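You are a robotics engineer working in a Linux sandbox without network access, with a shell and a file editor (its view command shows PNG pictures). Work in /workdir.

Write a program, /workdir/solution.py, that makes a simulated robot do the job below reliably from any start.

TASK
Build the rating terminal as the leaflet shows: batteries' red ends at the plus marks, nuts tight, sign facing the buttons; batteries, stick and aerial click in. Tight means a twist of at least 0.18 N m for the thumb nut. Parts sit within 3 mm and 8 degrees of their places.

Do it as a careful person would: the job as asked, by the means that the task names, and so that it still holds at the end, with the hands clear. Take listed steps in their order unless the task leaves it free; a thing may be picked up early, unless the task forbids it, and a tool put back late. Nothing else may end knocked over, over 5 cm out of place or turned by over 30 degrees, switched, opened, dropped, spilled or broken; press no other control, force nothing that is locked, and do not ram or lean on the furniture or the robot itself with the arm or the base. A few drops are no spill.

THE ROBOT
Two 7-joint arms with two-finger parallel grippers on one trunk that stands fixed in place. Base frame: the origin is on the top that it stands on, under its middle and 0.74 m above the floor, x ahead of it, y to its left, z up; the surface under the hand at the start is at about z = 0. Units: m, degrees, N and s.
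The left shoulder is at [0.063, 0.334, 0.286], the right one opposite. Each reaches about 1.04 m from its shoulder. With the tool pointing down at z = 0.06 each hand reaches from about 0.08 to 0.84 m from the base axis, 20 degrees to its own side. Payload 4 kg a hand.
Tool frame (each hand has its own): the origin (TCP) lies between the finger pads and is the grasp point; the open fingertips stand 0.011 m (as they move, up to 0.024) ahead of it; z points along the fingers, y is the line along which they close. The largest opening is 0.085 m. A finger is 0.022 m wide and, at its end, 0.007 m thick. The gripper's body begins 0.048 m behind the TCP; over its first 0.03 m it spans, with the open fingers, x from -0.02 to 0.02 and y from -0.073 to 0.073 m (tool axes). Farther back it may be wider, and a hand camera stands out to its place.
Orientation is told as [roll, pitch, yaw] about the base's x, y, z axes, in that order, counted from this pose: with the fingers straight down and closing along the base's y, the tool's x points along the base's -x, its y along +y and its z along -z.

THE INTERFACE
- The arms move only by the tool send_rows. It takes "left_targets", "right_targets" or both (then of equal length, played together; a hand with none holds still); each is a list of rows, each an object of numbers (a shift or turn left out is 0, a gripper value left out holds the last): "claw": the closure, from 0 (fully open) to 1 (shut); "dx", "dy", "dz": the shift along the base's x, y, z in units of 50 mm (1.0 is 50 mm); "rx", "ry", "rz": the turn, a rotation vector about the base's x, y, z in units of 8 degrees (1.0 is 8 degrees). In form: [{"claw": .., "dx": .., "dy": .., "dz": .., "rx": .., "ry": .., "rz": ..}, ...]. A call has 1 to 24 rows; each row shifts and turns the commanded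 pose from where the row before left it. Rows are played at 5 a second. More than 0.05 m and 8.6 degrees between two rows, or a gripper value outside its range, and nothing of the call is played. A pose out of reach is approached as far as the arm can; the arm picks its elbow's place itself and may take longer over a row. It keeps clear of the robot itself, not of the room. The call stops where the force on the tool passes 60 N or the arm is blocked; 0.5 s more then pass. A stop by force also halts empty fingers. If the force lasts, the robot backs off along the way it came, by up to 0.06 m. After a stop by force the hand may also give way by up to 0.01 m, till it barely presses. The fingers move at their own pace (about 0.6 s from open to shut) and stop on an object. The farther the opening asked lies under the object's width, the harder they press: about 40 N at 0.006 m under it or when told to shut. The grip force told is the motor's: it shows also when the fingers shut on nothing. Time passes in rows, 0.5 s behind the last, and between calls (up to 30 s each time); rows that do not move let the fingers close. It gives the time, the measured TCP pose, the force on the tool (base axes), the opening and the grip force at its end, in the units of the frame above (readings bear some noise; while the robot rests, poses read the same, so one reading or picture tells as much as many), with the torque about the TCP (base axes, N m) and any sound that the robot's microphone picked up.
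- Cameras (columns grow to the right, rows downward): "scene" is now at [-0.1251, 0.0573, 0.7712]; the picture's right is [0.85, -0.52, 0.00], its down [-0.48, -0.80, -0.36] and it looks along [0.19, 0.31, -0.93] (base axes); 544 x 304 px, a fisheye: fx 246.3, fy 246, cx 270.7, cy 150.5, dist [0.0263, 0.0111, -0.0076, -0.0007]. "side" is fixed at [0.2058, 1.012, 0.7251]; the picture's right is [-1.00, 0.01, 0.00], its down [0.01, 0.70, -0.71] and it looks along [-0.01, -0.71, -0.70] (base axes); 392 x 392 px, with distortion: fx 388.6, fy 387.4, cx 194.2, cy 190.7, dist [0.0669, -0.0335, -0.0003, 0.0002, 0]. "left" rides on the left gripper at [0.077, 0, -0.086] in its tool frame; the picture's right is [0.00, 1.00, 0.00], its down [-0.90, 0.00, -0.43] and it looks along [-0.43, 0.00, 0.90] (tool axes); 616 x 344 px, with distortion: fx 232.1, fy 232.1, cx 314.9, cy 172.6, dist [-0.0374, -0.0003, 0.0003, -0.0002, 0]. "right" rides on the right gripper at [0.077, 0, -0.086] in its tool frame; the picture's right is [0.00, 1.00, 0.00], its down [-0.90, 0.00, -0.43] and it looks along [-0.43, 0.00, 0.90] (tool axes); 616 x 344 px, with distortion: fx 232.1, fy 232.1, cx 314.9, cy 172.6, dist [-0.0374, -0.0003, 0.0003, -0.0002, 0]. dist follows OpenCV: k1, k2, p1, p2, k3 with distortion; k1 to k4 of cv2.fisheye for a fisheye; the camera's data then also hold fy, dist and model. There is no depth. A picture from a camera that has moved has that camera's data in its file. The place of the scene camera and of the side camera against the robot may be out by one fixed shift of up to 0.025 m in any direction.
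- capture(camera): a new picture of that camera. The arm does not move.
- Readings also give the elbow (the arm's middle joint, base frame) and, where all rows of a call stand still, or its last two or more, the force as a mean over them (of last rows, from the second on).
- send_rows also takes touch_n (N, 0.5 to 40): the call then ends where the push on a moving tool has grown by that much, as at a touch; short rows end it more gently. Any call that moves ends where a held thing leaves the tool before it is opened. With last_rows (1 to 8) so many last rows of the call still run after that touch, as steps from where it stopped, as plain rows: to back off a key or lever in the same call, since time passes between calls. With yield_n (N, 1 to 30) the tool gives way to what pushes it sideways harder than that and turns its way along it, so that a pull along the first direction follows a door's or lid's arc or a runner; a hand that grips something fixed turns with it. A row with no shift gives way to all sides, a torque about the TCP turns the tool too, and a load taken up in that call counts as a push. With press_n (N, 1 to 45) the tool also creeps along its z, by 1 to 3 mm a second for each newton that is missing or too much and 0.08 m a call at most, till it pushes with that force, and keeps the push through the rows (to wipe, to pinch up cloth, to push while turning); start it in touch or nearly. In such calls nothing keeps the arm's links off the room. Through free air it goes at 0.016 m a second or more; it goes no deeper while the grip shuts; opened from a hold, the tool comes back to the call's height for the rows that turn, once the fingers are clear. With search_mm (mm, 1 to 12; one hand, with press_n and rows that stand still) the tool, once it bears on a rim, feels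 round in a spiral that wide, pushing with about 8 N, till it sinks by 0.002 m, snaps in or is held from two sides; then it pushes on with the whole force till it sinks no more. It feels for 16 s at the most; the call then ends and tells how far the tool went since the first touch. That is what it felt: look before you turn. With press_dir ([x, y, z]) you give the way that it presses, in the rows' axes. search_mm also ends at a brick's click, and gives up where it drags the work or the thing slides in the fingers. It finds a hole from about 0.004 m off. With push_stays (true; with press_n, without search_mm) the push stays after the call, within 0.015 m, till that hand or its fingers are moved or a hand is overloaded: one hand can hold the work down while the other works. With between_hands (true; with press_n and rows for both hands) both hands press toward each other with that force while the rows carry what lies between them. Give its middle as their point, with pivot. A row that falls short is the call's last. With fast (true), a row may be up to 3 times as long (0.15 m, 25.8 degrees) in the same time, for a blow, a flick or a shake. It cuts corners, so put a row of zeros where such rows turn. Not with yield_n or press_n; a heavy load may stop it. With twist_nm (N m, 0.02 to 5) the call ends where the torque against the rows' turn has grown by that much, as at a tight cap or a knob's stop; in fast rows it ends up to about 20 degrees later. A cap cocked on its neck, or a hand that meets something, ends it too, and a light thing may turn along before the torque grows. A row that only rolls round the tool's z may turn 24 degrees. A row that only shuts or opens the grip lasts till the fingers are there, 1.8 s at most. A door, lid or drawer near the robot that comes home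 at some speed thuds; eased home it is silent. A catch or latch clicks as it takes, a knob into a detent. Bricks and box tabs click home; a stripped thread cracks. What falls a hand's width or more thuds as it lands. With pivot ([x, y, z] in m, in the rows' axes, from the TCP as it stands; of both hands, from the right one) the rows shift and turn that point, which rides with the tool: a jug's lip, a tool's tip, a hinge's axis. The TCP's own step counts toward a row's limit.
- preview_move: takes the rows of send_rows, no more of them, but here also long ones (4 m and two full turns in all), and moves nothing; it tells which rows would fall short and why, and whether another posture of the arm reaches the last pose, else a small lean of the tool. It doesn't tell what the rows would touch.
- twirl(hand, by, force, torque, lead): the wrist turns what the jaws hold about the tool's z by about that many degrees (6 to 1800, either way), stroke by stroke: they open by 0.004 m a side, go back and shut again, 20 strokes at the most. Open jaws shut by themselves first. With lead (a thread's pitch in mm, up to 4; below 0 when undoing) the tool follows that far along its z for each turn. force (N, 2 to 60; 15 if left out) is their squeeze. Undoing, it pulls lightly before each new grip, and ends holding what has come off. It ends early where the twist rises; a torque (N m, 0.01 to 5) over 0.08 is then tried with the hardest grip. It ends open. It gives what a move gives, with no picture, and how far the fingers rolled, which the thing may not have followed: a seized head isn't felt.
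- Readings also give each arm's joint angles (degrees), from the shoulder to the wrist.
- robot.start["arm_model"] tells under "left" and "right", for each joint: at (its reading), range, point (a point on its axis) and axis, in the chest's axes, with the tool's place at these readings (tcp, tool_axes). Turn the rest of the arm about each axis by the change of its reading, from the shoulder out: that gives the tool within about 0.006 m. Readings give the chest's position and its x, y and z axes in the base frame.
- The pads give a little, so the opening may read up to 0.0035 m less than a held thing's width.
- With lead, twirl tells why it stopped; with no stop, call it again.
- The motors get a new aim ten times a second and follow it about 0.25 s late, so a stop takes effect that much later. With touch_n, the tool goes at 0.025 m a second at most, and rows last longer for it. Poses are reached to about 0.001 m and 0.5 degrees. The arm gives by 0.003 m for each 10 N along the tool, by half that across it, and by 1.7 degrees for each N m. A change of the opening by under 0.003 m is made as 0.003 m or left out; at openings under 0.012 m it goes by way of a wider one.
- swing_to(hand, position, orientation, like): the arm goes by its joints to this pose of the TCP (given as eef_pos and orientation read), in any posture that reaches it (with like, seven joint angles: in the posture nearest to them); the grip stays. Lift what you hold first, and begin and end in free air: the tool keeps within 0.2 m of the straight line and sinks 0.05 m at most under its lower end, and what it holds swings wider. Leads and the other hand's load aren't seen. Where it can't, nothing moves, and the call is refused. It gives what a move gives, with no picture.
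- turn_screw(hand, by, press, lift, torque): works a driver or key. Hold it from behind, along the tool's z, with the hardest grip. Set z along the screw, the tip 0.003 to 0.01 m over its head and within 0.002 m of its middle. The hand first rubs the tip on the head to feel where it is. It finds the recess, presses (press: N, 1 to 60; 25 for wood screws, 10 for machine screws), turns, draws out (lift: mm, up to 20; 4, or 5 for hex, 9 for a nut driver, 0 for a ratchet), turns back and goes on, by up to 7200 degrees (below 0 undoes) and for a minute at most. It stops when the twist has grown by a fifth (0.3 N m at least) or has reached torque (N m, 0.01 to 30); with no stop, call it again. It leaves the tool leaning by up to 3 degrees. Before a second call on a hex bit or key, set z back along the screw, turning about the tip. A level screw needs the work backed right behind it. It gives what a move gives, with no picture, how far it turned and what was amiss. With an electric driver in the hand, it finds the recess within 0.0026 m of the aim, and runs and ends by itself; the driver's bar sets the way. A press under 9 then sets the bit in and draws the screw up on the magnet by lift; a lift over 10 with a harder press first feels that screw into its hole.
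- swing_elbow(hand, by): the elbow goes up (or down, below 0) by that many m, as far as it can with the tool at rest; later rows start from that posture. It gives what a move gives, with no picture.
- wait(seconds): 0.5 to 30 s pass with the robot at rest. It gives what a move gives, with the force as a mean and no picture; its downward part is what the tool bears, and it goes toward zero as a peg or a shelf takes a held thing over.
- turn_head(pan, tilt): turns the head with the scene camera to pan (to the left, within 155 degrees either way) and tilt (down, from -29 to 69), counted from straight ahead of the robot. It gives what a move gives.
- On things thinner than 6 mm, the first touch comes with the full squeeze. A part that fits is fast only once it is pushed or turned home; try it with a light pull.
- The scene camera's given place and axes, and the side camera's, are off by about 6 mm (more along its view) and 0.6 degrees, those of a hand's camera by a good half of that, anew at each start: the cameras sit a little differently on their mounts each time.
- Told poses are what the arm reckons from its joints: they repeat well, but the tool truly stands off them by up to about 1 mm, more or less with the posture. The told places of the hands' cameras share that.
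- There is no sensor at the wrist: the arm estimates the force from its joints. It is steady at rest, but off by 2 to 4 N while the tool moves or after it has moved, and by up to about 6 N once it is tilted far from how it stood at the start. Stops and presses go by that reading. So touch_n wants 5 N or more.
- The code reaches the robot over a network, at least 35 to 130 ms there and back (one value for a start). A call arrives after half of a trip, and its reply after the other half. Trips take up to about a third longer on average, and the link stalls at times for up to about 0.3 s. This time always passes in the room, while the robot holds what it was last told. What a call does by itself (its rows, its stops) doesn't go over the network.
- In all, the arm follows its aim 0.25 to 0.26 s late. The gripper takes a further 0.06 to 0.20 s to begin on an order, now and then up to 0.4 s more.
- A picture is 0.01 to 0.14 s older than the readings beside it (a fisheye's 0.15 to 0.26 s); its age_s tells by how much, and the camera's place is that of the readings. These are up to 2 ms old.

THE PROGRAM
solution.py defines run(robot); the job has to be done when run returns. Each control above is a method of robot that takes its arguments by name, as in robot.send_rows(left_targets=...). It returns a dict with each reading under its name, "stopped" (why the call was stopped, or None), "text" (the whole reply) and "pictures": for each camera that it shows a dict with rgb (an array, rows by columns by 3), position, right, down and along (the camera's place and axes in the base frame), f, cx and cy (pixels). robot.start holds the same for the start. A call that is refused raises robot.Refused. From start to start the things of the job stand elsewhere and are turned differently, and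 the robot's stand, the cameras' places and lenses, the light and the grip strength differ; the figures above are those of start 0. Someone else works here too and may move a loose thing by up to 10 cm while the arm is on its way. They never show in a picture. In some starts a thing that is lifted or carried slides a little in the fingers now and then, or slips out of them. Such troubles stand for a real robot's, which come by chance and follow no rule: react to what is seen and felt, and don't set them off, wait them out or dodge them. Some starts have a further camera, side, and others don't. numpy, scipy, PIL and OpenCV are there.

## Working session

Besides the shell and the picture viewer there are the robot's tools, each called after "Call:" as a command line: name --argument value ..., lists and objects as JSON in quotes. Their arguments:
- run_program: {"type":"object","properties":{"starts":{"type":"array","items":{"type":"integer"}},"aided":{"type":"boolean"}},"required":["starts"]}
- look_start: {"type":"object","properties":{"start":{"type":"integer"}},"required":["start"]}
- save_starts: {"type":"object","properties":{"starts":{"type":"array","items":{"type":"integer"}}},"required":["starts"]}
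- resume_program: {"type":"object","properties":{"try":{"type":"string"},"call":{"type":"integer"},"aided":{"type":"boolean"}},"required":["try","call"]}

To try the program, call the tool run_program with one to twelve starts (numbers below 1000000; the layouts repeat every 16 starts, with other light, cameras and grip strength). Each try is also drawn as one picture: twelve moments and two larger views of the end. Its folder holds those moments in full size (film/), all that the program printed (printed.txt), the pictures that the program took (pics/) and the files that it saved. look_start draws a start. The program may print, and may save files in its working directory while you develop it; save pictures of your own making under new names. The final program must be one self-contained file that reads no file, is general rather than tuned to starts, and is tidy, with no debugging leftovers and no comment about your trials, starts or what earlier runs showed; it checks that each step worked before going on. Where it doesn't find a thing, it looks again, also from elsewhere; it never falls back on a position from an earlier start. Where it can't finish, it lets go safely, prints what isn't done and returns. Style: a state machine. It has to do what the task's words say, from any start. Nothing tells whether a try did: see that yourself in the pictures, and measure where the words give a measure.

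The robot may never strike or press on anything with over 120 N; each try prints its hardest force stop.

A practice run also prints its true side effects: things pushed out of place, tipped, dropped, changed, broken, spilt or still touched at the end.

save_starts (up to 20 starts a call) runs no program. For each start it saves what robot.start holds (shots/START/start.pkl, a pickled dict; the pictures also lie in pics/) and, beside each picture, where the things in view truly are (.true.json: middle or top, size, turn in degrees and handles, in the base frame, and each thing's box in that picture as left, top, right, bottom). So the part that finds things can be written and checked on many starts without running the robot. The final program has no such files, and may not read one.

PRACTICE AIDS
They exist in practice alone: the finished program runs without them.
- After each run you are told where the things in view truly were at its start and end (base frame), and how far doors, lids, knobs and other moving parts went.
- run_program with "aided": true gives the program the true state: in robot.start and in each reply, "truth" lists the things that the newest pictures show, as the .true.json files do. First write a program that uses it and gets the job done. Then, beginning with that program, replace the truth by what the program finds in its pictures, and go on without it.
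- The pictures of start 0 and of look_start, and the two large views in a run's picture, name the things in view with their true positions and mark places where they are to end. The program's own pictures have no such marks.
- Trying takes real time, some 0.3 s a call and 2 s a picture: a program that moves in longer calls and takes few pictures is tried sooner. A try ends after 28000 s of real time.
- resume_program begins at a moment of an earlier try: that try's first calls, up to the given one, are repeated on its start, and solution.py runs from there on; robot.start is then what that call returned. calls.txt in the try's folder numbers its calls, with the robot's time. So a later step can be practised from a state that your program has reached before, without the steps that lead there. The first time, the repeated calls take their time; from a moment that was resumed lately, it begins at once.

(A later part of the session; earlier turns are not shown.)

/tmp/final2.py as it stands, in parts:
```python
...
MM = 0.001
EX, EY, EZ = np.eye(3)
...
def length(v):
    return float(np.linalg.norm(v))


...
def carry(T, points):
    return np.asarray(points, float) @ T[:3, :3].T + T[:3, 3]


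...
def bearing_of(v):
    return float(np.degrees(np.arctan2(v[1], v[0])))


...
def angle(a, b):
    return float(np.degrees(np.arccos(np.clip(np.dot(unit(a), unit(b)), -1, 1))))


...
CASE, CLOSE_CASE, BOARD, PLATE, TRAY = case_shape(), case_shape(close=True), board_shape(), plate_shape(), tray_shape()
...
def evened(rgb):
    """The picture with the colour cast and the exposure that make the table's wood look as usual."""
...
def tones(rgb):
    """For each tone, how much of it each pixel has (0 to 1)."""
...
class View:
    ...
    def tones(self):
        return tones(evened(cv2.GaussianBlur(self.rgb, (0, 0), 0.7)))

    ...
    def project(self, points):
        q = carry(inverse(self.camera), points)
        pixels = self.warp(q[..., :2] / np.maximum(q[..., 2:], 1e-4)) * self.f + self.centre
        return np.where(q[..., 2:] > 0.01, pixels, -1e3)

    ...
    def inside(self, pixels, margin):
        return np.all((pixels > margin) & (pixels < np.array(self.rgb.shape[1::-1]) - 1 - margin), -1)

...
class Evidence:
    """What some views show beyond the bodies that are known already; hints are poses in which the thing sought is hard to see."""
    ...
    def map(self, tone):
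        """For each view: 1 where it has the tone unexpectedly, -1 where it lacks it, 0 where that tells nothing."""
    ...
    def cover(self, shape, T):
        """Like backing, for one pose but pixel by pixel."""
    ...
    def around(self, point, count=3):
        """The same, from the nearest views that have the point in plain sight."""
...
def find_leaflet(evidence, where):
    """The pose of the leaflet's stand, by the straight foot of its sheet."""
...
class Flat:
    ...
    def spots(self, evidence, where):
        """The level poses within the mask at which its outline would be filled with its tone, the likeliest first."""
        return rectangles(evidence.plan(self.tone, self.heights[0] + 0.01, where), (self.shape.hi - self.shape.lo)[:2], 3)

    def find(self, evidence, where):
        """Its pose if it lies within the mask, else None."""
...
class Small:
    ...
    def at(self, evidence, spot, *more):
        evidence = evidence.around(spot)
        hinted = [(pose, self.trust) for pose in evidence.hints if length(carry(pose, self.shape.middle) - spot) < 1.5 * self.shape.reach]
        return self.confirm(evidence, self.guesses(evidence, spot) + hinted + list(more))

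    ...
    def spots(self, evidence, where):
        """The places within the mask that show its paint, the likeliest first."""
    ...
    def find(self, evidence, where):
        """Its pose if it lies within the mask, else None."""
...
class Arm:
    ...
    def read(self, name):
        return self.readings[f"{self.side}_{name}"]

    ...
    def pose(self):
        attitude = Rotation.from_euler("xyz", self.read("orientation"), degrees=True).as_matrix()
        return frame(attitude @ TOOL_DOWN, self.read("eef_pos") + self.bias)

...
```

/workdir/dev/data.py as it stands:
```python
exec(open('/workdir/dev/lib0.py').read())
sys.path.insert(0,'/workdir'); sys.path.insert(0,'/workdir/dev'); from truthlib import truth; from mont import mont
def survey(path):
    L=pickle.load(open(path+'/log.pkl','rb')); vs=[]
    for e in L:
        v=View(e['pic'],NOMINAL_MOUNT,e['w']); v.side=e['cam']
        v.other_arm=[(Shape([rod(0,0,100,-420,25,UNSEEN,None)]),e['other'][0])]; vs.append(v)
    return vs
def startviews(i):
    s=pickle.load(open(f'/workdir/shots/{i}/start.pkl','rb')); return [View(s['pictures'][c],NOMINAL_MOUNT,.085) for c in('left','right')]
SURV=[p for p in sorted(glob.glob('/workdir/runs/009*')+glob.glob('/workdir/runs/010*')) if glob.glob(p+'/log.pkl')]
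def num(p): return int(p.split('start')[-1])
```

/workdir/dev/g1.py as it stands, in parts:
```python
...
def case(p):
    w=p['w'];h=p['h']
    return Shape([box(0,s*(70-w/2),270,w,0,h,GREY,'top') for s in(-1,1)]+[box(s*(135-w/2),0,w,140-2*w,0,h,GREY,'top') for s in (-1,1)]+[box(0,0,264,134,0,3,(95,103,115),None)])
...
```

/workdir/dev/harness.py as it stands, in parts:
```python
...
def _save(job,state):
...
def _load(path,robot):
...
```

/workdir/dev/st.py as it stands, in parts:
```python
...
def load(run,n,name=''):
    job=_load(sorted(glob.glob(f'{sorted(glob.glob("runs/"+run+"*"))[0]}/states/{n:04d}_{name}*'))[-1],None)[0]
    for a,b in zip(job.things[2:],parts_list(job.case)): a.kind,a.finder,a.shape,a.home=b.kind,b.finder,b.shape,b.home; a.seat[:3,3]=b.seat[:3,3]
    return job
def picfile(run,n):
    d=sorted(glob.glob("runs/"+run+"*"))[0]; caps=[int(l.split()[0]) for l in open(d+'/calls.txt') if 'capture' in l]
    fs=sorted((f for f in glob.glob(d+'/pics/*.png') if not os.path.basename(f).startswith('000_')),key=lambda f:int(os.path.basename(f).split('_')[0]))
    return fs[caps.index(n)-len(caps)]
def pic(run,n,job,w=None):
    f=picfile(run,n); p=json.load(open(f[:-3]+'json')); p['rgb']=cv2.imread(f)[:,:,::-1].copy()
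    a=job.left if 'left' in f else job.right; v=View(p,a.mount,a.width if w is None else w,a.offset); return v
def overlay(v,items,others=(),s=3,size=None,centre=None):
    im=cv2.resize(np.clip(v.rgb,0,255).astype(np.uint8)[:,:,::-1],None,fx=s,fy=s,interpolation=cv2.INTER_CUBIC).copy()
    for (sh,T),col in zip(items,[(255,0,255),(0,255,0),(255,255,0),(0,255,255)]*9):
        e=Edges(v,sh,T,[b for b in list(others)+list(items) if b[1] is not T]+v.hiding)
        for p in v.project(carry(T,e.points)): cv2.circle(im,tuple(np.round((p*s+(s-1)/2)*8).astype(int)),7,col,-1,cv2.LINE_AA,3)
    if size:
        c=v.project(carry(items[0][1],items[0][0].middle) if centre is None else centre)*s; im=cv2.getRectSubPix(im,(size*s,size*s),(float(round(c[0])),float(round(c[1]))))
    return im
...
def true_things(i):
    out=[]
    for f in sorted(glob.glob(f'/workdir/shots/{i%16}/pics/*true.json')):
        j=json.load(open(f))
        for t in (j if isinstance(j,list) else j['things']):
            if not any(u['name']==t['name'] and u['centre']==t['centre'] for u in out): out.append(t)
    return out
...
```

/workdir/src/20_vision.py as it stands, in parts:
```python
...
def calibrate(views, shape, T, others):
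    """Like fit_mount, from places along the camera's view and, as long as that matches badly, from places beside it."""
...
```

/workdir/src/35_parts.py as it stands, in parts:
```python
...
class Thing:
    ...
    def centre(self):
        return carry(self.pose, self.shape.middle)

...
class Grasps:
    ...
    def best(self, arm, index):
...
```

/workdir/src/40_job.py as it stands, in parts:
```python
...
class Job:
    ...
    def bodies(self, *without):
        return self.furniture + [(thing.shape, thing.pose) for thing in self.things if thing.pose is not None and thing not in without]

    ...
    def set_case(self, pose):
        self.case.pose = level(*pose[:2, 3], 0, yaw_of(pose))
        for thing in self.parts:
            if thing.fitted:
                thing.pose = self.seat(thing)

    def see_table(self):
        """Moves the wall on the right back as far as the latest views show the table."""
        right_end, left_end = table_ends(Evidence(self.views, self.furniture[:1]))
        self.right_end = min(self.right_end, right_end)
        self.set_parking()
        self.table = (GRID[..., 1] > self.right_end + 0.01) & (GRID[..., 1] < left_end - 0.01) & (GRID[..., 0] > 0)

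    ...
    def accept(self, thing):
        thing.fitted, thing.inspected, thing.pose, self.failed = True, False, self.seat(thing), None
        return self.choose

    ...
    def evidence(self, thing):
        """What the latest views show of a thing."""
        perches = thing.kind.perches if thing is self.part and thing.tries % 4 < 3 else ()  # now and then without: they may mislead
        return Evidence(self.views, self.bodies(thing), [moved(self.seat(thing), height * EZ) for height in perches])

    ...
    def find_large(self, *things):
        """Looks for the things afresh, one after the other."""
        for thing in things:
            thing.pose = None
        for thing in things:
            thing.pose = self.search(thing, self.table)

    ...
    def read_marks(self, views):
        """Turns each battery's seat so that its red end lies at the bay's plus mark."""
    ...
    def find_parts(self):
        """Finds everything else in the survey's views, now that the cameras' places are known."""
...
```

View /tmp/t.png

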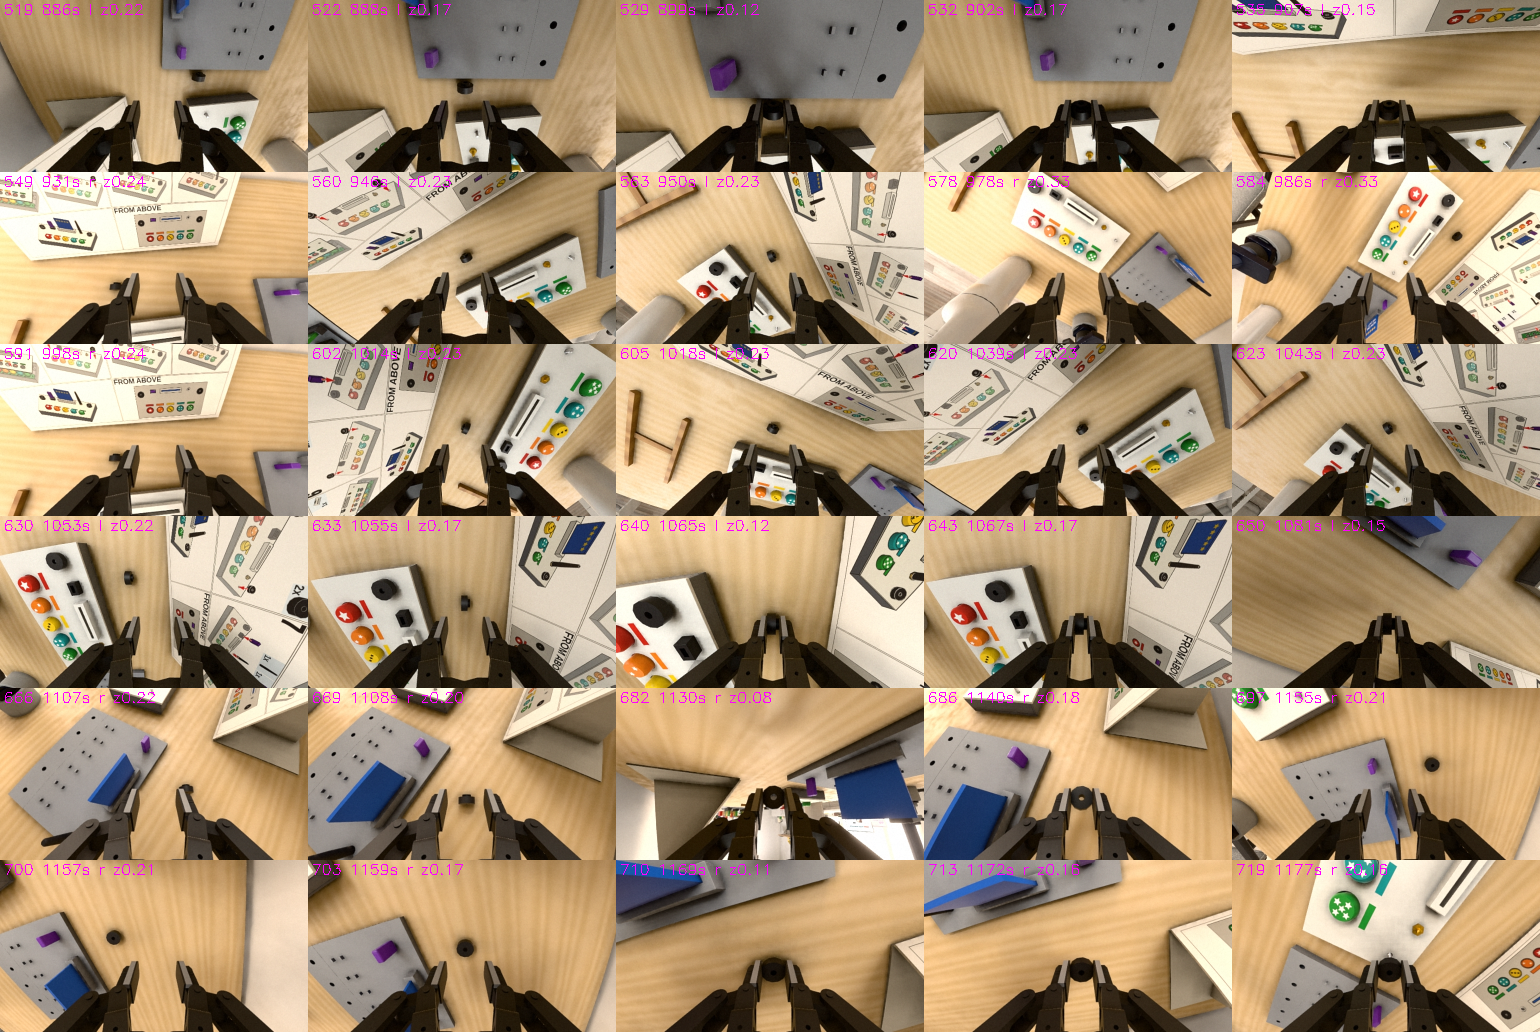

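View /tmp/t2.png

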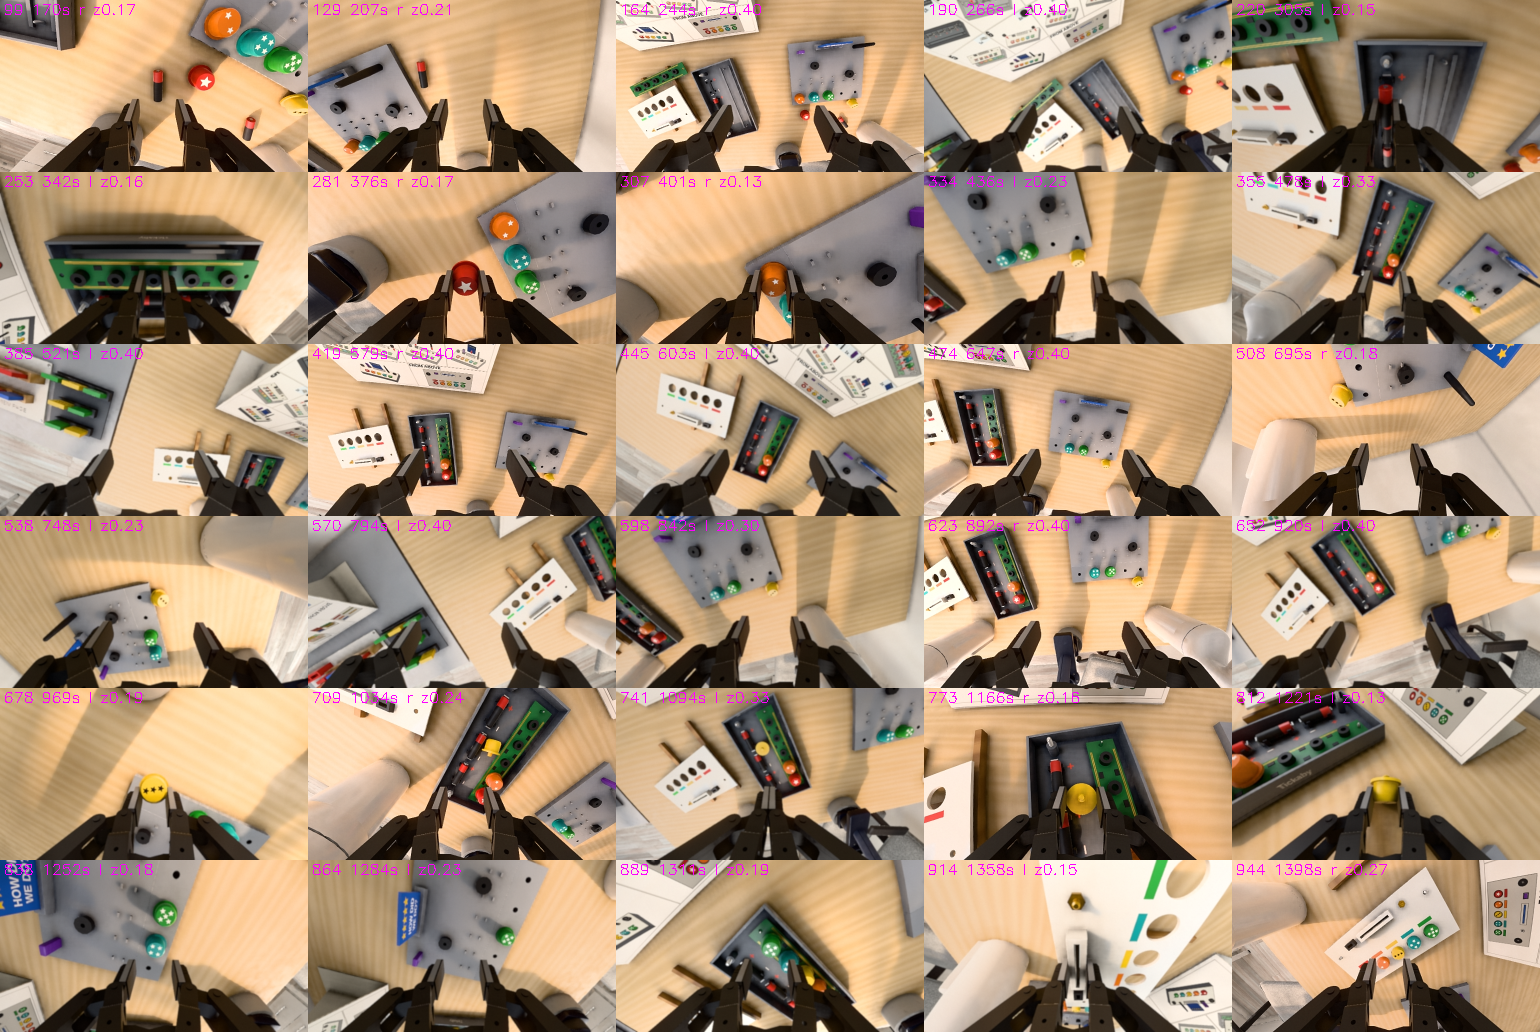

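```bash
cd /workdir; sed -n '1,/^class Flat/p' src/25_finding.py; grep -n "tones" src/20_vision.py; sed -n '/def tones/,/^    def [a-su-z]/p' src/20_vision.py
```

```text
# --------------------------------------------------------------------------- finding things

CELL = 0.004
GRID = np.stack(np.meshgrid(np.arange(-0.06, 0.7, CELL), np.arange(-0.8, 1.12, CELL), [0.0], indexing="ij"), -1)[:, :, 0]


def lookup(image, pixels, outside):
    pixels = np.asarray(pixels, np.float32)
    return cv2.remap(image, pixels[..., 0], pixels[..., 1], cv2.INTER_LINEAR, borderValue=outside)


class Evidence:
    """What some views show beyond the bodies that are known already; hints are poses in which the thing sought is hard to see."""

    def __init__(self, views, known, hints=()):
        self.views, self.known, self.hints = views, known, hints
        self.depths, self.expected, self.maps = [], [], {}
        for view in views:
            rows, columns = view.rgb.shape[:2]
            pixels = np.stack(np.meshgrid(np.arange(0.5, columns, 2), np.arange(0.5, rows, 2)), -1)
            bodies, rays = known + view.hiding, view.rays(pixels.reshape(-1, 2))
            depth, colour, owner = cast(bodies, view.eye, rays)
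            height = np.where(owner < 0, 0, view.eye[2] + np.minimum(depth, 9) * rays[:, 2]).reshape(pixels.shape[:2])
            depth[np.isin(owner, unseen(bodies))] = 0
            depth = cv2.erode(depth.reshape(pixels.shape[:2]).astype(np.float32), np.ones((2, 2), np.uint8))
            self.depths.append(cv2.resize(depth, (columns, rows), interpolation=cv2.INTER_NEAREST))
            self.expected.append(tones(colour.reshape(*pixels.shape[:2], 3).astype(np.float32)))
            self.expected[-1]["black"][np.hypot(*np.gradient(height)) > 0.3 * MM] = 1  # a side may be in deep shade

    def map(self, tone):
        """For each view: 1 where it has the tone unexpectedly, -1 where it lacks it, 0 where that tells nothing."""
        if tone not in self.maps:
            self.maps[tone] = []
            for index, (view, expected) in enumerate(zip(self.views, self.expected)):
                usual = cv2.resize(cv2.dilate(expected[tone], np.ones((3, 3), np.uint8)), view.rgb.shape[1::-1])
                printed = 0.7 * view.tones["white"] if tone in HUES else 0
                if tone == "green":  # on the green board, the green button shows by its white stars
                    usual *= 1 - cv2.dilate(np.clip(3 * self.map("white")[index], 0, 1), np.ones((11, 11), np.uint8))
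                if tone == "blue":  # the sign's print blurs to all sorts of colours
                    printed = np.maximum(printed, 1.1 * cv2.dilate(view.tones[tone], np.ones((17, 17), np.uint8)) * view.tones["any"])
                self.maps[tone].append(np.minimum(2 * view.tones[tone] - 1 + printed, 1 - usual).astype(np.float32))
        return self.maps[tone]

    def ballots(self, points, tone):
        """For each view: whether it sees the points, and its vote (-1 to 1) for the tone there."""
        for view, depth, image in zip(self.views, self.depths, self.map(tone)):
            pixels = view.project(points)
            seen = lookup(depth, pixels, 0) > 0.985 * lengths(points - view.eye) - 2 * MM
            yield seen, lookup(image, pixels, 0) * seen

    def votes(self, points, tone):
        """The sum of the views' votes for this tone at each point, and how many see the point."""
        seen, votes = zip(np.zeros((2, *points.shape[:-1])), *self.ballots(points, tone))
        return np.sum(votes, 0), np.sum(seen, 0)

    def plan(self, tone, z, where):
        """The votes for a tone over the table's grid at height z, within a mask."""
        rows, columns = (slice(hits.min(), hits.max() + 1) for hits in np.nonzero(where))
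        total, count = self.votes(GRID[rows, columns] + z * EZ, tone)
        plan = np.zeros(where.shape, np.float32)
        plan[rows, columns] = total / (count + 0.5)
        return plan * where

    def backing(self, shape, poses):
        """For each pose of a small shape: how well (-1 to 1) the views show its paints, and by how many pixels."""
        total, whole = np.zeros((2, len(poses)))
        for tone, points, areas, shows in shape.tinted:
            world = points @ poses[:, :3, :3].transpose(0, 2, 1) + poses[:, None, :3, 3]
            for view, (seen, votes) in zip(self.views, self.ballots(world, tone)):
                eyes = np.einsum("nij,ni->nj", poses[:, :3, :3], view.eye - poses[:, :3, 3])
                facing = np.maximum(eyes @ areas.T - (points * areas).sum(1), 0) * shows[(eyes @ BEARINGS.T).argmax(1)]
                pixels = facing * view.f[0] ** 2 / lengths(view.eye - world) ** 3
                total, whole = total + (pixels * votes).sum(1), whole + (pixels * seen).sum(1)
        return total / (whole + 20), total

    def cover(self, shape, T):
        """Like backing, for one pose but pixel by pixel."""
        total = whole = 0
        for index, view in enumerate(self.views):
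            corners = view.project(carry(T, shape.corners))
            (u0, v0), (u1, v1) = np.clip([corners.min(0), corners.max(0) + 1], 0, view.rgb.shape[1::-1]).astype(int)
            u, v = (axis.ravel() for axis in np.meshgrid(np.arange(u0, u1), np.arange(v0, v1)))
            depth, colour, owner = cast([(shape, T)], view.eye, view.rays(np.c_[u, v]))
            seen = (owner == 0) & (self.depths[index][v, u] > 0.985 * depth - 2 * MM)
            for tone, *_ in shape.tinted:
                painted = seen & (lengths(unit(colour) - unit(PAINTS[tone])) < 1e-3)
                total, whole = total + self.map(tone)[index][v, u] @ painted, whole + painted.sum()
        return total / (whole + 20), total

    def around(self, point, count=3):
        """The same, from the nearest views that have the point in plain sight."""
        sights = sorted((length(point - view.eye), index) for index, view in enumerate(self.views)
                        if lookup(self.depths[index], view.project(point[None, None]), 0) > 0 and view.inside(view.project(point), 12))
        part = copy.copy(self)
        part.views, part.depths, part.expected = ([items[index] for _, index in sights[:count]]
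                                                  for items in (self.views, self.depths, self.expected))
        part.maps = {}
        return part


def table_ends(evidence):
    """How far along y the table's wood is seen to go, to the right and to the left."""
    total, count = evidence.votes(GRID[15:165:3], "any")
    bare = (total < 0).sum(0) > 0.15 * (count > 0).sum(0) + 1
    y = GRID[0, :, 1]
    return y[~bare & (y < -0.3)].max(initial=y[0]), y[~bare & (y > 0.65)].min(initial=y[-1])


def rectangles(plan, size, count):
    """The likeliest level poses (x, y, yaw up to a half turn) of a rectangle of votes that has others around it."""
    reach = int(np.hypot(*size) / 2 / CELL) + 6
    offsets = np.stack(np.meshgrid(*[np.arange(-reach, reach + 1) * CELL] * 2, [0.0], indexing="ij"), -1)[:, :, 0]
    yaws, scores = np.arange(0, 180, 3.0), []
    for yaw in yaws:
        beyond = (np.abs(carry(turn(EZ, -yaw), offsets)[..., :2]) - np.divide(size, 2)).max(-1)
        inside, rim = ramp(-beyond, 0, CELL / 2), np.clip(-beyond / CELL, -1, 1) * (np.abs(beyond) < 4 * CELL)
        scores.append(cv2.filter2D(plan, -1, inside / inside.sum() / 2 + rim / np.abs(rim).sum(), borderType=cv2.BORDER_CONSTANT))
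    scores = np.array(scores)
    for _ in range(count):
        k, i, j = np.unravel_index(scores.argmax(), scores.shape)
        if scores[k, i, j] > 0.35:
            yield level(*GRID[i, j], yaws[k])
        scores[np.abs(wrap(2 * (yaws - yaws[k]))) < 30, max(i - 5, 0):i + 6, max(j - 5, 0):j + 6] = 0


def find_leaflet(evidence, where):
    """The pose of the leaflet's stand, by the straight foot of its sheet."""
    plan = evidence.plan("any", 0, where & (GRID[..., 0] > 0.36))
    plan = np.clip(2.5 * plan + 1.1, -1, 1) * (np.abs(plan) > 0.01)
    for spot in rectangles(plan, (0.43, 0.044), 1):
        return spot @ turn(EZ, 180 * (spot[0, 1] < 0)) @ shift(0, -0.024, 0)
    return None


def trace_leaflet(views, pose, others):
    """The pose of the leaflet's stand, refined by the edges of its sheet."""
    sheet, quality = fit(views, SHEET, pose @ turn(EX, SHEET_SLOPE), others, slack((15, 10, 0.5), (1, 0.2, 3)),
                         (14, 12, 10, 8, 6, 5, 4, 3, 3, 2, 2, 1.5), pose)
    return level(*sheet[:2, 3], 0, yaw_of(sheet)) if quality > 0.55 else pose


def trace_held(view, shape, expected, others, leeway, pinch):
    """The pose of a part in the fingers and the share of its edges that match; it may have turned or slid down in them."""
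    def painted(T):
        return evidence.cover(shape, T)[1]

    evidence = Evidence([view], others)
    pose, quality = refit([view], shape, expected, others, leeway, pinch)
    slid = max((moved(expected, -drop * MM * EZ) for drop in range(0, 45, 4)), key=painted)
    if quality < 0.65 or painted(slid) > 1.15 * painted(pose) + 20:
        for start in [expected] + [slid] * (apart(slid, expected)[0] > 5 * MM):
            other, better = refit([view], shape, start, others, slack((3, 0.6, 3), (4, 12, 4)), pinch)
            differs = lengths(view.project(carry(other, shape.corners)) - view.project(carry(pose, shape.corners))).max() > 4
            margin = 0 if painted(other) > 1.15 * painted(pose) + 20 else 0.15
            if differs and better > max(quality + margin, 0.7) and painted(other) >= painted(pose):
                pose, quality = other, better
    return pose, quality


def levels(bodies, spot):
    """The heights that something could rest on around a spot."""
    eye = np.r_[spot[:2], 1.0]
    points = np.concatenate([[spot], ring(spot, 0.012, 0.012)[0], ring(spot, 0.024, 0.024)[0]])
    rays = unit(points - eye)
    heights = np.round(1 + cast(bodies, eye, rays)[0] * rays[:, 2], 3)
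    values, counts = np.unique(heights[heights < 0.06], return_counts=True)
    return values[np.argsort(-counts)[:2]] if len(values) else [0.0]


def resting(shape, attitude, spot, z):
    """The pose with this attitude that has the shape's brightest part over spot and its lowest point at z."""
    origin = np.r_[spot[:2], 0] - carry(attitude, shape.tinted[-1][1].mean(0))
    return moved(attitude, np.r_[origin[:2], z - carry(attitude, shape.corners)[:, 2].min()])


class Flat:
21:def tones(rgb):
60:    def tones(self):
61:        return tones(evened(cv2.GaussianBlur(self.rgb, (0, 0), 0.7)))
def tones(rgb):
    """For each tone, how much of it each pixel has (0 to 1)."""
    hue, saturation, value = np.moveaxis(cv2.cvtColor(rgb, cv2.COLOR_RGB2HSV), -1, 0)
    chroma = saturation * value
    despite_sheen = saturation + np.maximum(chroma - 95, 0) / 250
    shares = {}
    for name, (middle, spread, least) in HUES.items():
        vivid = ramp(chroma, 75 * least + 6, 8)
        if name == "purple":  # it gets very dark between the fingers
            vivid = np.maximum(vivid, ramp(chroma, 10, 4) * ramp(saturation, 0.65, 0.1))
        shares[name] = ramp(-np.abs(wrap(hue - middle)), -spread, 3) * vivid
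        if name in ("orange", "yellow"):  # shaded wood in their glow looks like them, but paler
            purest = cv2.dilate(cv2.blur(np.minimum(despite_sheen, 1) * shares[name], (3, 3)), np.ones((21, 21), np.uint8))
            least = np.maximum(least, (purest - 0.13) * ramp(-value, -185, 20))
        shares[name] *= ramp(despite_sheen, least, 0.07)
    shares["wood"] = ramp(-np.abs(hue - 38), -24, 4) * ramp(saturation, 0.2, 0.07)
    plain = ramp(-chroma, -42, 10)
    around = cv2.morphologyEx(value, cv2.MORPH_CLOSE, np.ones((61, 61), np.uint8))
    shares["black"] = plain * ramp(-value / np.clip(around, 80, 150), -0.6, 0.15)
    shares["white"] = ramp(-saturation, -0.22, 0.07) * ramp(value, 172, 22)
    shares["grey"] = (1 - shares["wood"]) * (1 - shares["white"]) * (1 - shares["green"])
    shares["any"] = 1 - shares["wood"]
    return shares


class View:
    """A hand camera's picture, with the tool's pose and the grip's opening at that moment."""

    def __init__(self, picture, mount, width, offset=(0, 0, 0)):
        self.rgb = picture["rgb"].astype(np.float32)
        self.f = np.array([picture["f"], picture.get("fy", picture["f"])])
        self.centre = np.array([picture["cx"], picture["cy"]])
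        self.dist = np.r_[picture.get("dist", []), np.zeros(5)][:5]
        told = np.column_stack([picture["right"], picture["down"], picture["along"]])
        self.told = frame(Rotation.from_matrix(told).as_matrix(), picture["position"]) @ inverse(NOMINAL_MOUNT)
        self.mount, self.width, self.offset = mount, width, offset
        self.fingers, self.in_the_way = finger_shape(width), []

    def tones(self):
        return tones(evened(cv2.GaussianBlur(self.rgb, (0, 0), 0.7)))

    @property
    def tool(self):
        return moved(self.told, self.offset)

    @property
    def hiding(self):
```

```bash
cd /workdir; grep capture runs/057_start146/calls.txt | awk '$1<100 || ($1>320 && $1<680){printf "%s ",$1}'; ls dev; ls shots | tr '\n' ' '
```

```text
11 14 17 22 31 34 37 44 50 54 60 64 74 78 84 90 94 99 322 331 334 339 342 345 348 352 355 365 368 371 374 385 388 393 400 411 414 419 422 425 428 436 439 445 448 453 456 468 471 474 477 485 488 491 497 508 511 515 520 523 526 538 541 552 555 558 561 570 573 576 579 588 592 598 601 604 608 611 620 623 626 629 640 643 649 652 659 662 665 675 678 L004.pkl
ba.py
base.py
c1.py
cal0.pkl
calb.py
case0.pkl
ch.py
cy.sh
d1.py
d2.py
data.py
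dims.py
e1.py
e2.py
e3.py
e4.py
ed.py
fb.py
fb.sh
fc.py
fc.sh
fd.py
fe.py
fv.py
fw.py
g1.py
g2.py
g3.py
g4.py
g5.py
g6.py
g7.py
g8.py
gd.py
gs.py
harness.py
hb.py
hc.py
hd.py
hs.py
ins.py
ip.py
l1.py
lg.sh
lib0.py
mk.sh
mm.sh
mock.py
mont.py
nv.py
p1.py
p2.py
pl.py
pl.sh
plate0.pkl
pp.py
pv.py
r1.py
re126.py
re150.py
sb.sh
sheet.py
st.py
t1.py
tb.py
w1.py
x.py
0 1 10 11 12 13 14 15 2 3 4 5 6 7 8 9 
```

```bash
cd /workdir; sed -n 1,20p src/20_vision.py; cat > dev/rebuild.py <<'E'
exec(open('/workdir/dev/st.py').read())
refit=_refit
def caps(run): return [int(l.split()[0]) for l in open(sorted(glob.glob("runs/"+run+"*"))[0]+'/calls.txt') if 'capture' in l]
def rebuild(RUN):
    job=load('054_start134',int(os.path.basename(sorted(glob.glob('runs/054_start134/states/*survey*'))[0])[:4]),'survey'); C=caps(RUN)
    def P(n,w):
        v=pic(RUN,n,job,w); v.side='left' if 'left' in picfile(RUN,n) else 'right'; v.in_the_way=[]; return v
    job.views=[P(n,.085) for n in C[:8]]
    job.right_end=-.39; job.see_table(); job.find_large(job.tray,job.case,job.board,job.plate)
    job.leaflet=find_leaflet(Evidence(job.views,job.bodies()),job.table)
    for arm,ns in ((job.left,C[8:12]),(job.right,C[12:16])):
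        views=[P(n,w) for n,w in zip(ns,(.085,.03,.06,.015))]
        arm.mount,pose,q=calibrate(views,CASE,job.case.pose,job.furniture); print(views[0].side,q)
        if arm is job.left: job.set_case(pose)
        arm.offset=arm.offset+job.case.pose[:3,3]-pose[:3,3]
        for view in job.views+views:
            if view.side==arm.side: view.mount,view.offset=arm.mount,arm.offset
    job.read_marks(views); job.find_parts()
    job.robot=job.left.robot=job.right.robot=types.SimpleNamespace(n=0)
    return job
def keep(job,name):
    os.chdir('/tmp/st'); _save(job,job.choose); os.chdir('/workdir'); os.system(f'cp /tmp/st/states/{job.robot.n:04d}_choose.pkl keep/{name}.pkl')
E
cat > /tmp/a.py <<'E'
exec(open('/workdir/dev/rebuild.py').read())
job=rebuild('057_start146'); print([(t.name,None if t.pose is None else t.centre.round(3)) for t in job.things]); keep(job,'s146')
E
python /tmp/a.py
```

```text
# --------------------------------------------------------------------------- pictures

HUES = {"red": (0, 15, 0.5), "orange": (27, 12, 0.66), "yellow": (53, 13, 0.64), "green": (124, 39, 0.2),
        "teal": (182, 19, 0.4), "blue": (223, 17, 0.38), "purple": (297, 47, 0.3)}  # hue, spread, least saturation


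def ramp(x, middle, spread):
    return np.clip(0.5 + (x - middle) / (2 * spread), 0, 1)


def evened(rgb):
    """The picture with the colour cast and the exposure that make the table's wood look as usual."""
    hue, saturation, value = np.moveaxis(cv2.cvtColor(rgb[::4, ::4].copy(), cv2.COLOR_RGB2HSV), -1, 0)
    wood = rgb[::4, ::4][(hue > 20) & (hue < 55) & (saturation > 0.22) & (saturation < 0.6) & (value > 70)]
    if len(wood) < 400:
        return rgb
    gains = (WOOD / np.median(wood, 0)).astype(np.float32)
    return rgb * gains.mean() * (gains / gains.mean()) ** 0.7


left 0.7896701870154503
right 0.879988307665777
[('tray', array([ 0.32, -0.16,  0.01])), ('case', array([0.25, 0.19, 0.02])), ('battery', array([ 0.13, -0.03,  0.01])), ('battery', array([ 0.35, -0.32,  0.01])), ('battery', None), ('switch board', array([0.36, 0.43, 0.02])), ('red button', array([ 0.17, -0.08,  0.01])), ('orange button', array([ 0.24, -0.06,  0.02])), ('yellow button', array([ 0.2 , -0.25,  0.01])), ('teal button', array([ 0.24, -0.11,  0.02])), ('green button', array([ 0.24, -0.16,  0.02])), ('face plate', array([0.23, 0.47, 0.02])), ('thumb nut', array([ 0.34, -0.12,  0.02])), ('thumb nut', array([ 0.3 , -0.23,  0.02])), ('memory stick', array([ 0.39, -0.07,  0.02])), ('aerial', array([ 0.39, -0.25,  0.05])), ('sign', array([ 0.4 , -0.16,  0.05]))]
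```

```bash
cd /workdir; cat > /tmp/a.py <<'E'
exec(open('/workdir/dev/rebuild.py').read())
RUN='057_start146'
job=_load('keep/s146.pkl',None)[0]
b=job.parts[6]; print(b.centre)
rows=[]
for n in [c for c in caps(RUN) if 330<c<680]:
    v=pic(RUN,n,job,.05); c=v.project(b.centre)
    if not v.inside(c,25) or length(v.eye-b.centre)>.33: continue
    cut=lambda im: cv2.resize(cv2.getRectSubPix(np.ascontiguousarray(im,np.float32),(60,60),tuple(map(float,c))),None,fx=2.5,fy=2.5,interpolation=cv2.INTER_NEAREST)
    ev=evened(cv2.GaussianBlur(v.rgb,(0,0),.7)); g=lambda t:np.repeat(v.tones[t][...,None]*255,3,2)
    im=np.vstack([cut(v.rgb[...,::-1]),cut(ev[...,::-1]),cut(g('yellow'))]).clip(0,255).astype(np.uint8); cv2.putText(im,str(n),(2,12),0,.45,(255,0,0),1); rows.append(im)
    u,w=c.round().astype(int); print(n,v.rgb[w-2:w+3,u-2:u+3].mean((0,1)).round(),ev[w-2:w+3,u-2:u+3].mean((0,1)).round(),cv2.cvtColor(ev,cv2.COLOR_RGB2HSV)[w-2:w+3,u-2:u+3].mean((0,1)).round(2))
rows=rows[:24]; rows+=[rows[0]*0]*(-len(rows)%12)
cv2.imwrite('/tmp/t.png',np.vstack([np.hstack(rows[i:i+12]) for i in range(0,len(rows),12)]))
E
python /tmp/a.py
```

```text
[ 0.2  -0.25  0.02]
331 [207. 167.  66.] [241. 195.  73.] [ 43.32   0.71 240.93]
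334 [187. 149.  10.] [182. 147.   9.] [ 47.87   0.95 182.05]
339 [255. 232. 150.] [233. 215. 134.] [ 48.93   0.42 232.84]
342 [191. 151.  27.] [202. 161.  30.] [ 45.88   0.86 201.57]
345 [225. 183.  69.] [233. 190.  68.] [ 44.2    0.72 232.92]
348 [182. 145.   9.] [178. 144.   9.] [ 47.95   0.95 177.55]
411 [230. 175.  18.] [204. 161.  16.] [ 46.2    0.92 204.31]
414 [253. 189.  47.] [200. 155.  38.] [ 43.32   0.81 200.45]
453 [251. 212. 136.] [219. 191. 120.] [ 43.15   0.45 219.07]
456 [185. 146.  10.] [186. 150.  10.] [ 47.49   0.94 186.33]
508 [225. 172.  16.] [206. 163.  15.] [ 46.5    0.93 205.75]
511 [236. 173.  21.] [188. 145.  18.] [ 45.01   0.91 187.79]
523 [209. 159.  12.] [207. 164.  14.] [ 46.75   0.93 206.88]
526 [253. 229. 123.] [214. 200. 102.] [ 53.43   0.52 214.21]
538 [234. 193.  81.] [236. 195.  77.] [ 44.46   0.68 235.63]
541 [185. 147.   9.] [183. 148.   9.] [ 47.91   0.95 183.05]
588 [218. 177.  81.] [242. 198.  88.] [ 42.75   0.65 241.75]
592 [231. 191.  97.] [248. 205. 100.] [ 42.4    0.61 248.34]
598 [178. 141.  10.] [186. 149.  11.] [ 47.16   0.94 186.28]
601 [229. 192. 123.] [220. 190. 120.] [ 41.8    0.46 220.02]
604 [173. 138.   9.] [176. 142.   9.] [ 47.86   0.95 175.85]
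659 [182. 143.  12.] [185. 148.  12.] [ 47.18   0.93 184.76]
662 [178. 143.  12.] [182. 148.  12.] [ 47.96   0.93 182.38]
665 [180. 143.  12.] [174. 141.  12.] [ 47.66   0.93 174.08]
675 [185. 146.  72.] [165. 137.  68.] [ 42.33   0.6  165.06]
678 [255. 216. 106.] [222. 192.  92.] [ 46.26   0.58 221.81]
```

View /tmp/t.png

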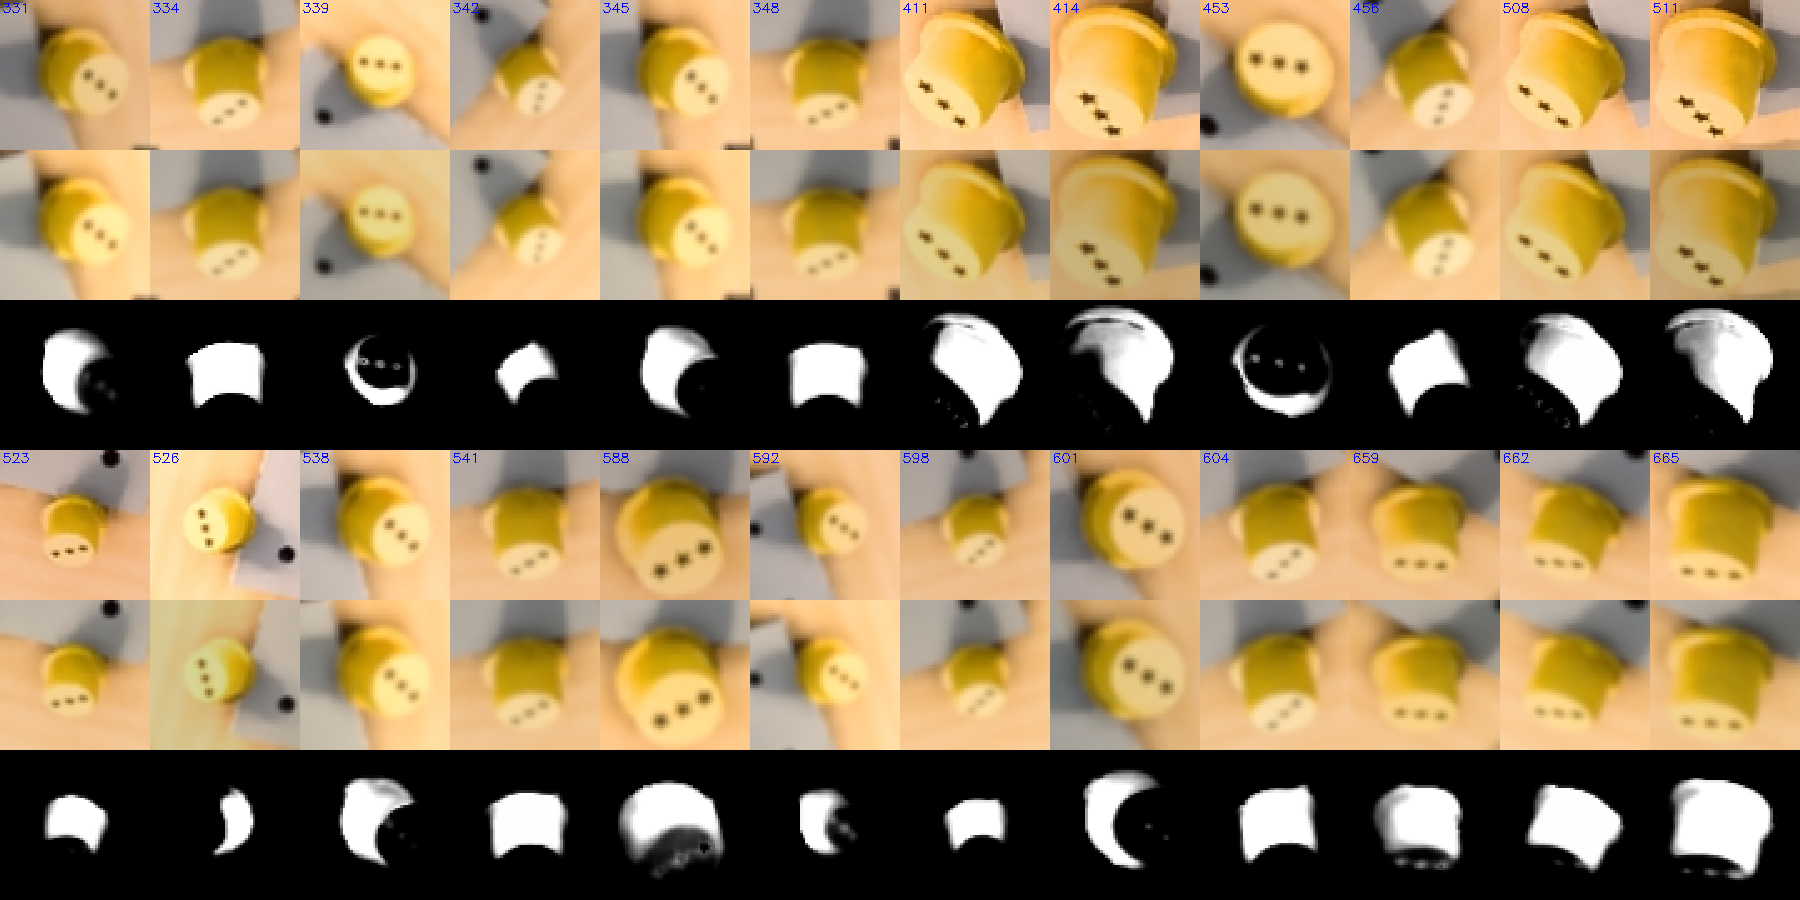

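```bash
cd /workdir; cat > /tmp/a.py <<'E'
exec(open('/workdir/dev/rebuild.py').read())
RUN='057_start146'
job=_load('keep/s146.pkl',None)[0]
for t in job.parts[:6]: job.accept(t)
b=job.parts[6]; P0=b.pose; job.part=b
for g in [(331,334),(339,342),(345,348),(411,414),(453,456),(508,511),(523,526),(538,541),(588,592),(598,601,604),(659,662,665),(365,368,371,374,385,388,393,400)]:
    job.views=[pic(RUN,n,job,.05 if len(g)<4 else .085) for n in g]
    ev=job.evidence(b); best=(None,0); k=-1
    for i,spot in enumerate(b.finder.spots(ev,job.table)):
        T,m=b.finder.at(ev,spot)
        if m>best[1]: best=(T,m); k=i
        if m>.6: break
    T,m=best
    print(g,k,round(m,2),None if T is None else ((carry(T,b.shape.middle)*1e3).round(1),round(angle(T[:3,2],EZ)),round(bearing_of(T[:3,2])),np.round(ev.around(carry(T,b.shape.middle)).cover(b.shape,T),2)))
E
python /tmp/a.py; grep -o "three-star button middle[^;]*" runs/057_start146/*.txt | head -2; python - <<'E'
exec(open('/workdir/dev/st.py').read())
print([t for t in true_things(146) if 'three-star b' in t['name']])
E
```

```text
(331, 334) 1 0.3 (array([ 201.3, -249.4,   16. ]), 100, -118, array([  0.27, 423.9 ]))
(339, 342) 0 0.07 (array([ 203.7, -247.7,   16. ]), 101, -136, array([ -0.07, -68.3 ]))
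(345, 348) 0 0.32 (array([ 196.3, -250.8,   16. ]), 101, -17, array([  0.31, 497.41]))
(411, 414) 0 0.27 (array([ 199.8, -247.5,   16.3]), 109, 23, array([  0.21, 586.11]))
(453, 456) -1 0 None
(508, 511) 0 0.27 (array([ 198.8, -246.3,   15.9]), 101, 18, array([  0.23, 659.81]))
(523, 526) 0 0.32 (array([ 199.5, -251.4,   15.9]), 101, 46, array([  0.24, 212.06]))
(538, 541) 1 0.32 (array([ 201. , -249.7,   16. ]), 100, -118, array([  0.28, 465.03]))
(588, 592) 0 0.23 (array([ 199.4, -252.9,   15.9]), 101, 41, array([  0.12, 212.1 ]))
(598, 601, 604) 0 0.19 (array([ 200.2, -248.6,   16. ]), 100, -117, array([  0.11, 262.11]))
(659, 662, 665) 0 0.48 (array([ 198.5, -247.5,   15.3]), 26, 39, array([   0.48, 1610.26]))
(365, 368, 371, 374, 385, 388, 393, 400) 1 0.48 (array([ 198.4, -246.7,   15.9]), 101, -82, array([  0.35, 331.49]))
[{'name': 'three-star button', 'centre': [0.196, -0.251, 0.015], 'size': [0.035, 0.035, 0.03], 'yaw': 166.0, 'tilt': 26, 'foot_top_z': [-0.008, 0.038]}]
```

```bash
cd /workdir; cat > /tmp/b.py <<'E'
exec(open('/workdir/dev/rebuild.py').read())
RUN='057_start146'
job=_load('keep/s146.pkl',None)[0]
T=None
for t in job.parts[:6]: job.accept(t)
b=job.parts[6]; job.part=b
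job.views=[pic(RUN,n,job,.05) for n in (659,662,665)]; T=b.finder.find(job.evidence(b),job.table)
top=carry(T,np.array([(x,y,30) for x in range(-11,12) for y in range(-11,12) if 25<x*x+y*y<110])*MM)
for n in [c for c in caps(RUN) if 330<c<670]:
    v=pic(RUN,n,job,.05); c=v.project(b.centre)
    if not v.inside(c,25) or length(v.eye-b.centre)>.33: continue
    ev=evened(cv2.GaussianBlur(v.rgb,(0,0),.7)); H=cv2.cvtColor(ev,cv2.COLOR_RGB2HSV)
    p=v.project(top).round().astype(int); t=np.median(H[p[:,1],p[:,0]],0)
    u,w=c.round().astype(int); R=H[max(w-40,0):w+40,max(u-40,0):u+40].reshape(-1,3); R=R[(R[:,1]>.3)&(R[:,1]<.55)&(R[:,2]>150)]
    print(n,'top',t.round(2),'wood',np.median(R,0).round(2),np.percentile(R[:,0],[10,75]).round())
E
python /tmp/b.py
```

```text
331 top [ 38.76   0.49 218.74] wood [ 32.95   0.45 270.28] [32. 33.]
334 top [ 42.29   0.6  225.22] wood [ 32.89   0.42 242.9 ] [32. 33.]
339 top [ 44.99   0.53 195.16] wood [ 38.8    0.41 233.06] [34. 40.]
342 top [ 40.03   0.53 231.46] wood [ 32.93   0.42 255.95] [32. 33.]
345 top [ 38.86   0.49 226.56] wood [ 34.64   0.44 263.97] [33. 36.]
348 top [ 42.25   0.63 226.63] wood [ 32.85   0.42 242.73] [32. 33.]
411 top [ 45.67   0.87 204.6 ] wood [ 37.16   0.42 226.14] [35. 38.]
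414 top [ 43.38   0.45 165.55] wood [ 34.79   0.44 201.39] [34. 39.]
453 top [ 43.45   0.47 150.04] wood [ 34.58   0.47 219.54] [34. 35.]
456 top [ 40.77   0.51 233.42] wood [ 33.3    0.43 249.28] [33. 34.]
508 top [ 45.16   0.89 206.23] wood [ 34.72   0.43 232.88] [33. 35.]
511 top [ 43.89   0.49 161.69] wood [ 35.09   0.44 201.5 ] [34. 38.]
523 top [ 44.36   0.79 226.94] wood [ 32.44   0.42 241.13] [32. 33.]
526 top [ 46.77   0.81 208.59] wood [ 44.13   0.36 215.6 ] [35. 46.]
538 top [ 39.95   0.48 218.12] wood [ 36.84   0.42 256.97] [33. 38.]
541 top [ 42.06   0.58 227.28] wood [ 33.03   0.42 239.74] [33. 33.]
588 top [ 44.5    0.86 216.23] wood [ 33.03   0.49 252.82] [32. 34.]
592 top [ 39.77   0.51 217.89] wood [ 32.52   0.43 267.27] [32. 33.]
598 top [ 41.95   0.6  226.63] wood [ 32.84   0.43 247.27] [32. 33.]
601 top [ 41.03   0.48 163.11] wood [ 34.29   0.45 225.65] [34. 35.]
604 top [ 40.83   0.52 228.23] wood [ 32.8    0.41 242.53] [32. 33.]
659 top [ 45.94   0.9  186.56] wood [ 33.52   0.44 242.26] [33. 34.]
662 top [ 43.88   0.75 231.  ] wood [ 32.7    0.41 250.35] [32. 33.]
665 top [ 46.62   0.94 191.53] wood [ 33.51   0.42 242.22] [33. 34.]
```

```bash
cd /workdir; cat > /tmp/b.py <<'E'
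exec(open('/workdir/dev/rebuild.py').read())
RUN='057_start146'
job=_load('keep/s146.pkl',None)[0]
for t in job.parts[:6]: job.accept(t)
b=job.parts[6]; job.part=b
job.views=[pic(RUN,n,job,.05) for n in (659,662,665)]; T=b.finder.find(job.evidence(b),job.table)
ims=[]
for n in (331,334,339,411,414,453,508,526,588,665):
    v=pic(RUN,n,job,.05); c=v.project(b.centre)
    a=overlay(v,[(b.shape,T)],job.bodies(b),s=3,size=60,centre=b.centre)
    H=cv2.cvtColor(evened(cv2.GaussianBlur(v.rgb,(0,0),.7)),cv2.COLOR_RGB2HSV)
    cut=lambda im: cv2.resize(cv2.getRectSubPix(np.ascontiguousarray(im,np.float32),(60,60),tuple(map(float,c))),None,fx=3,fy=3,interpolation=cv2.INTER_NEAREST)
    h=cv2.applyColorMap(np.clip((cut(H[...,0])-30)*10,0,255).astype(np.uint8),cv2.COLORMAP_JET); s=cv2.applyColorMap(np.clip(cut(H[...,1])*255,0,255).astype(np.uint8),cv2.COLORMAP_JET)
    ims.append(np.vstack([a,h,s]))
cv2.imwrite('/tmp/t.png',np.hstack(ims))
E
python /tmp/b.py
```

```text
(no output)
```

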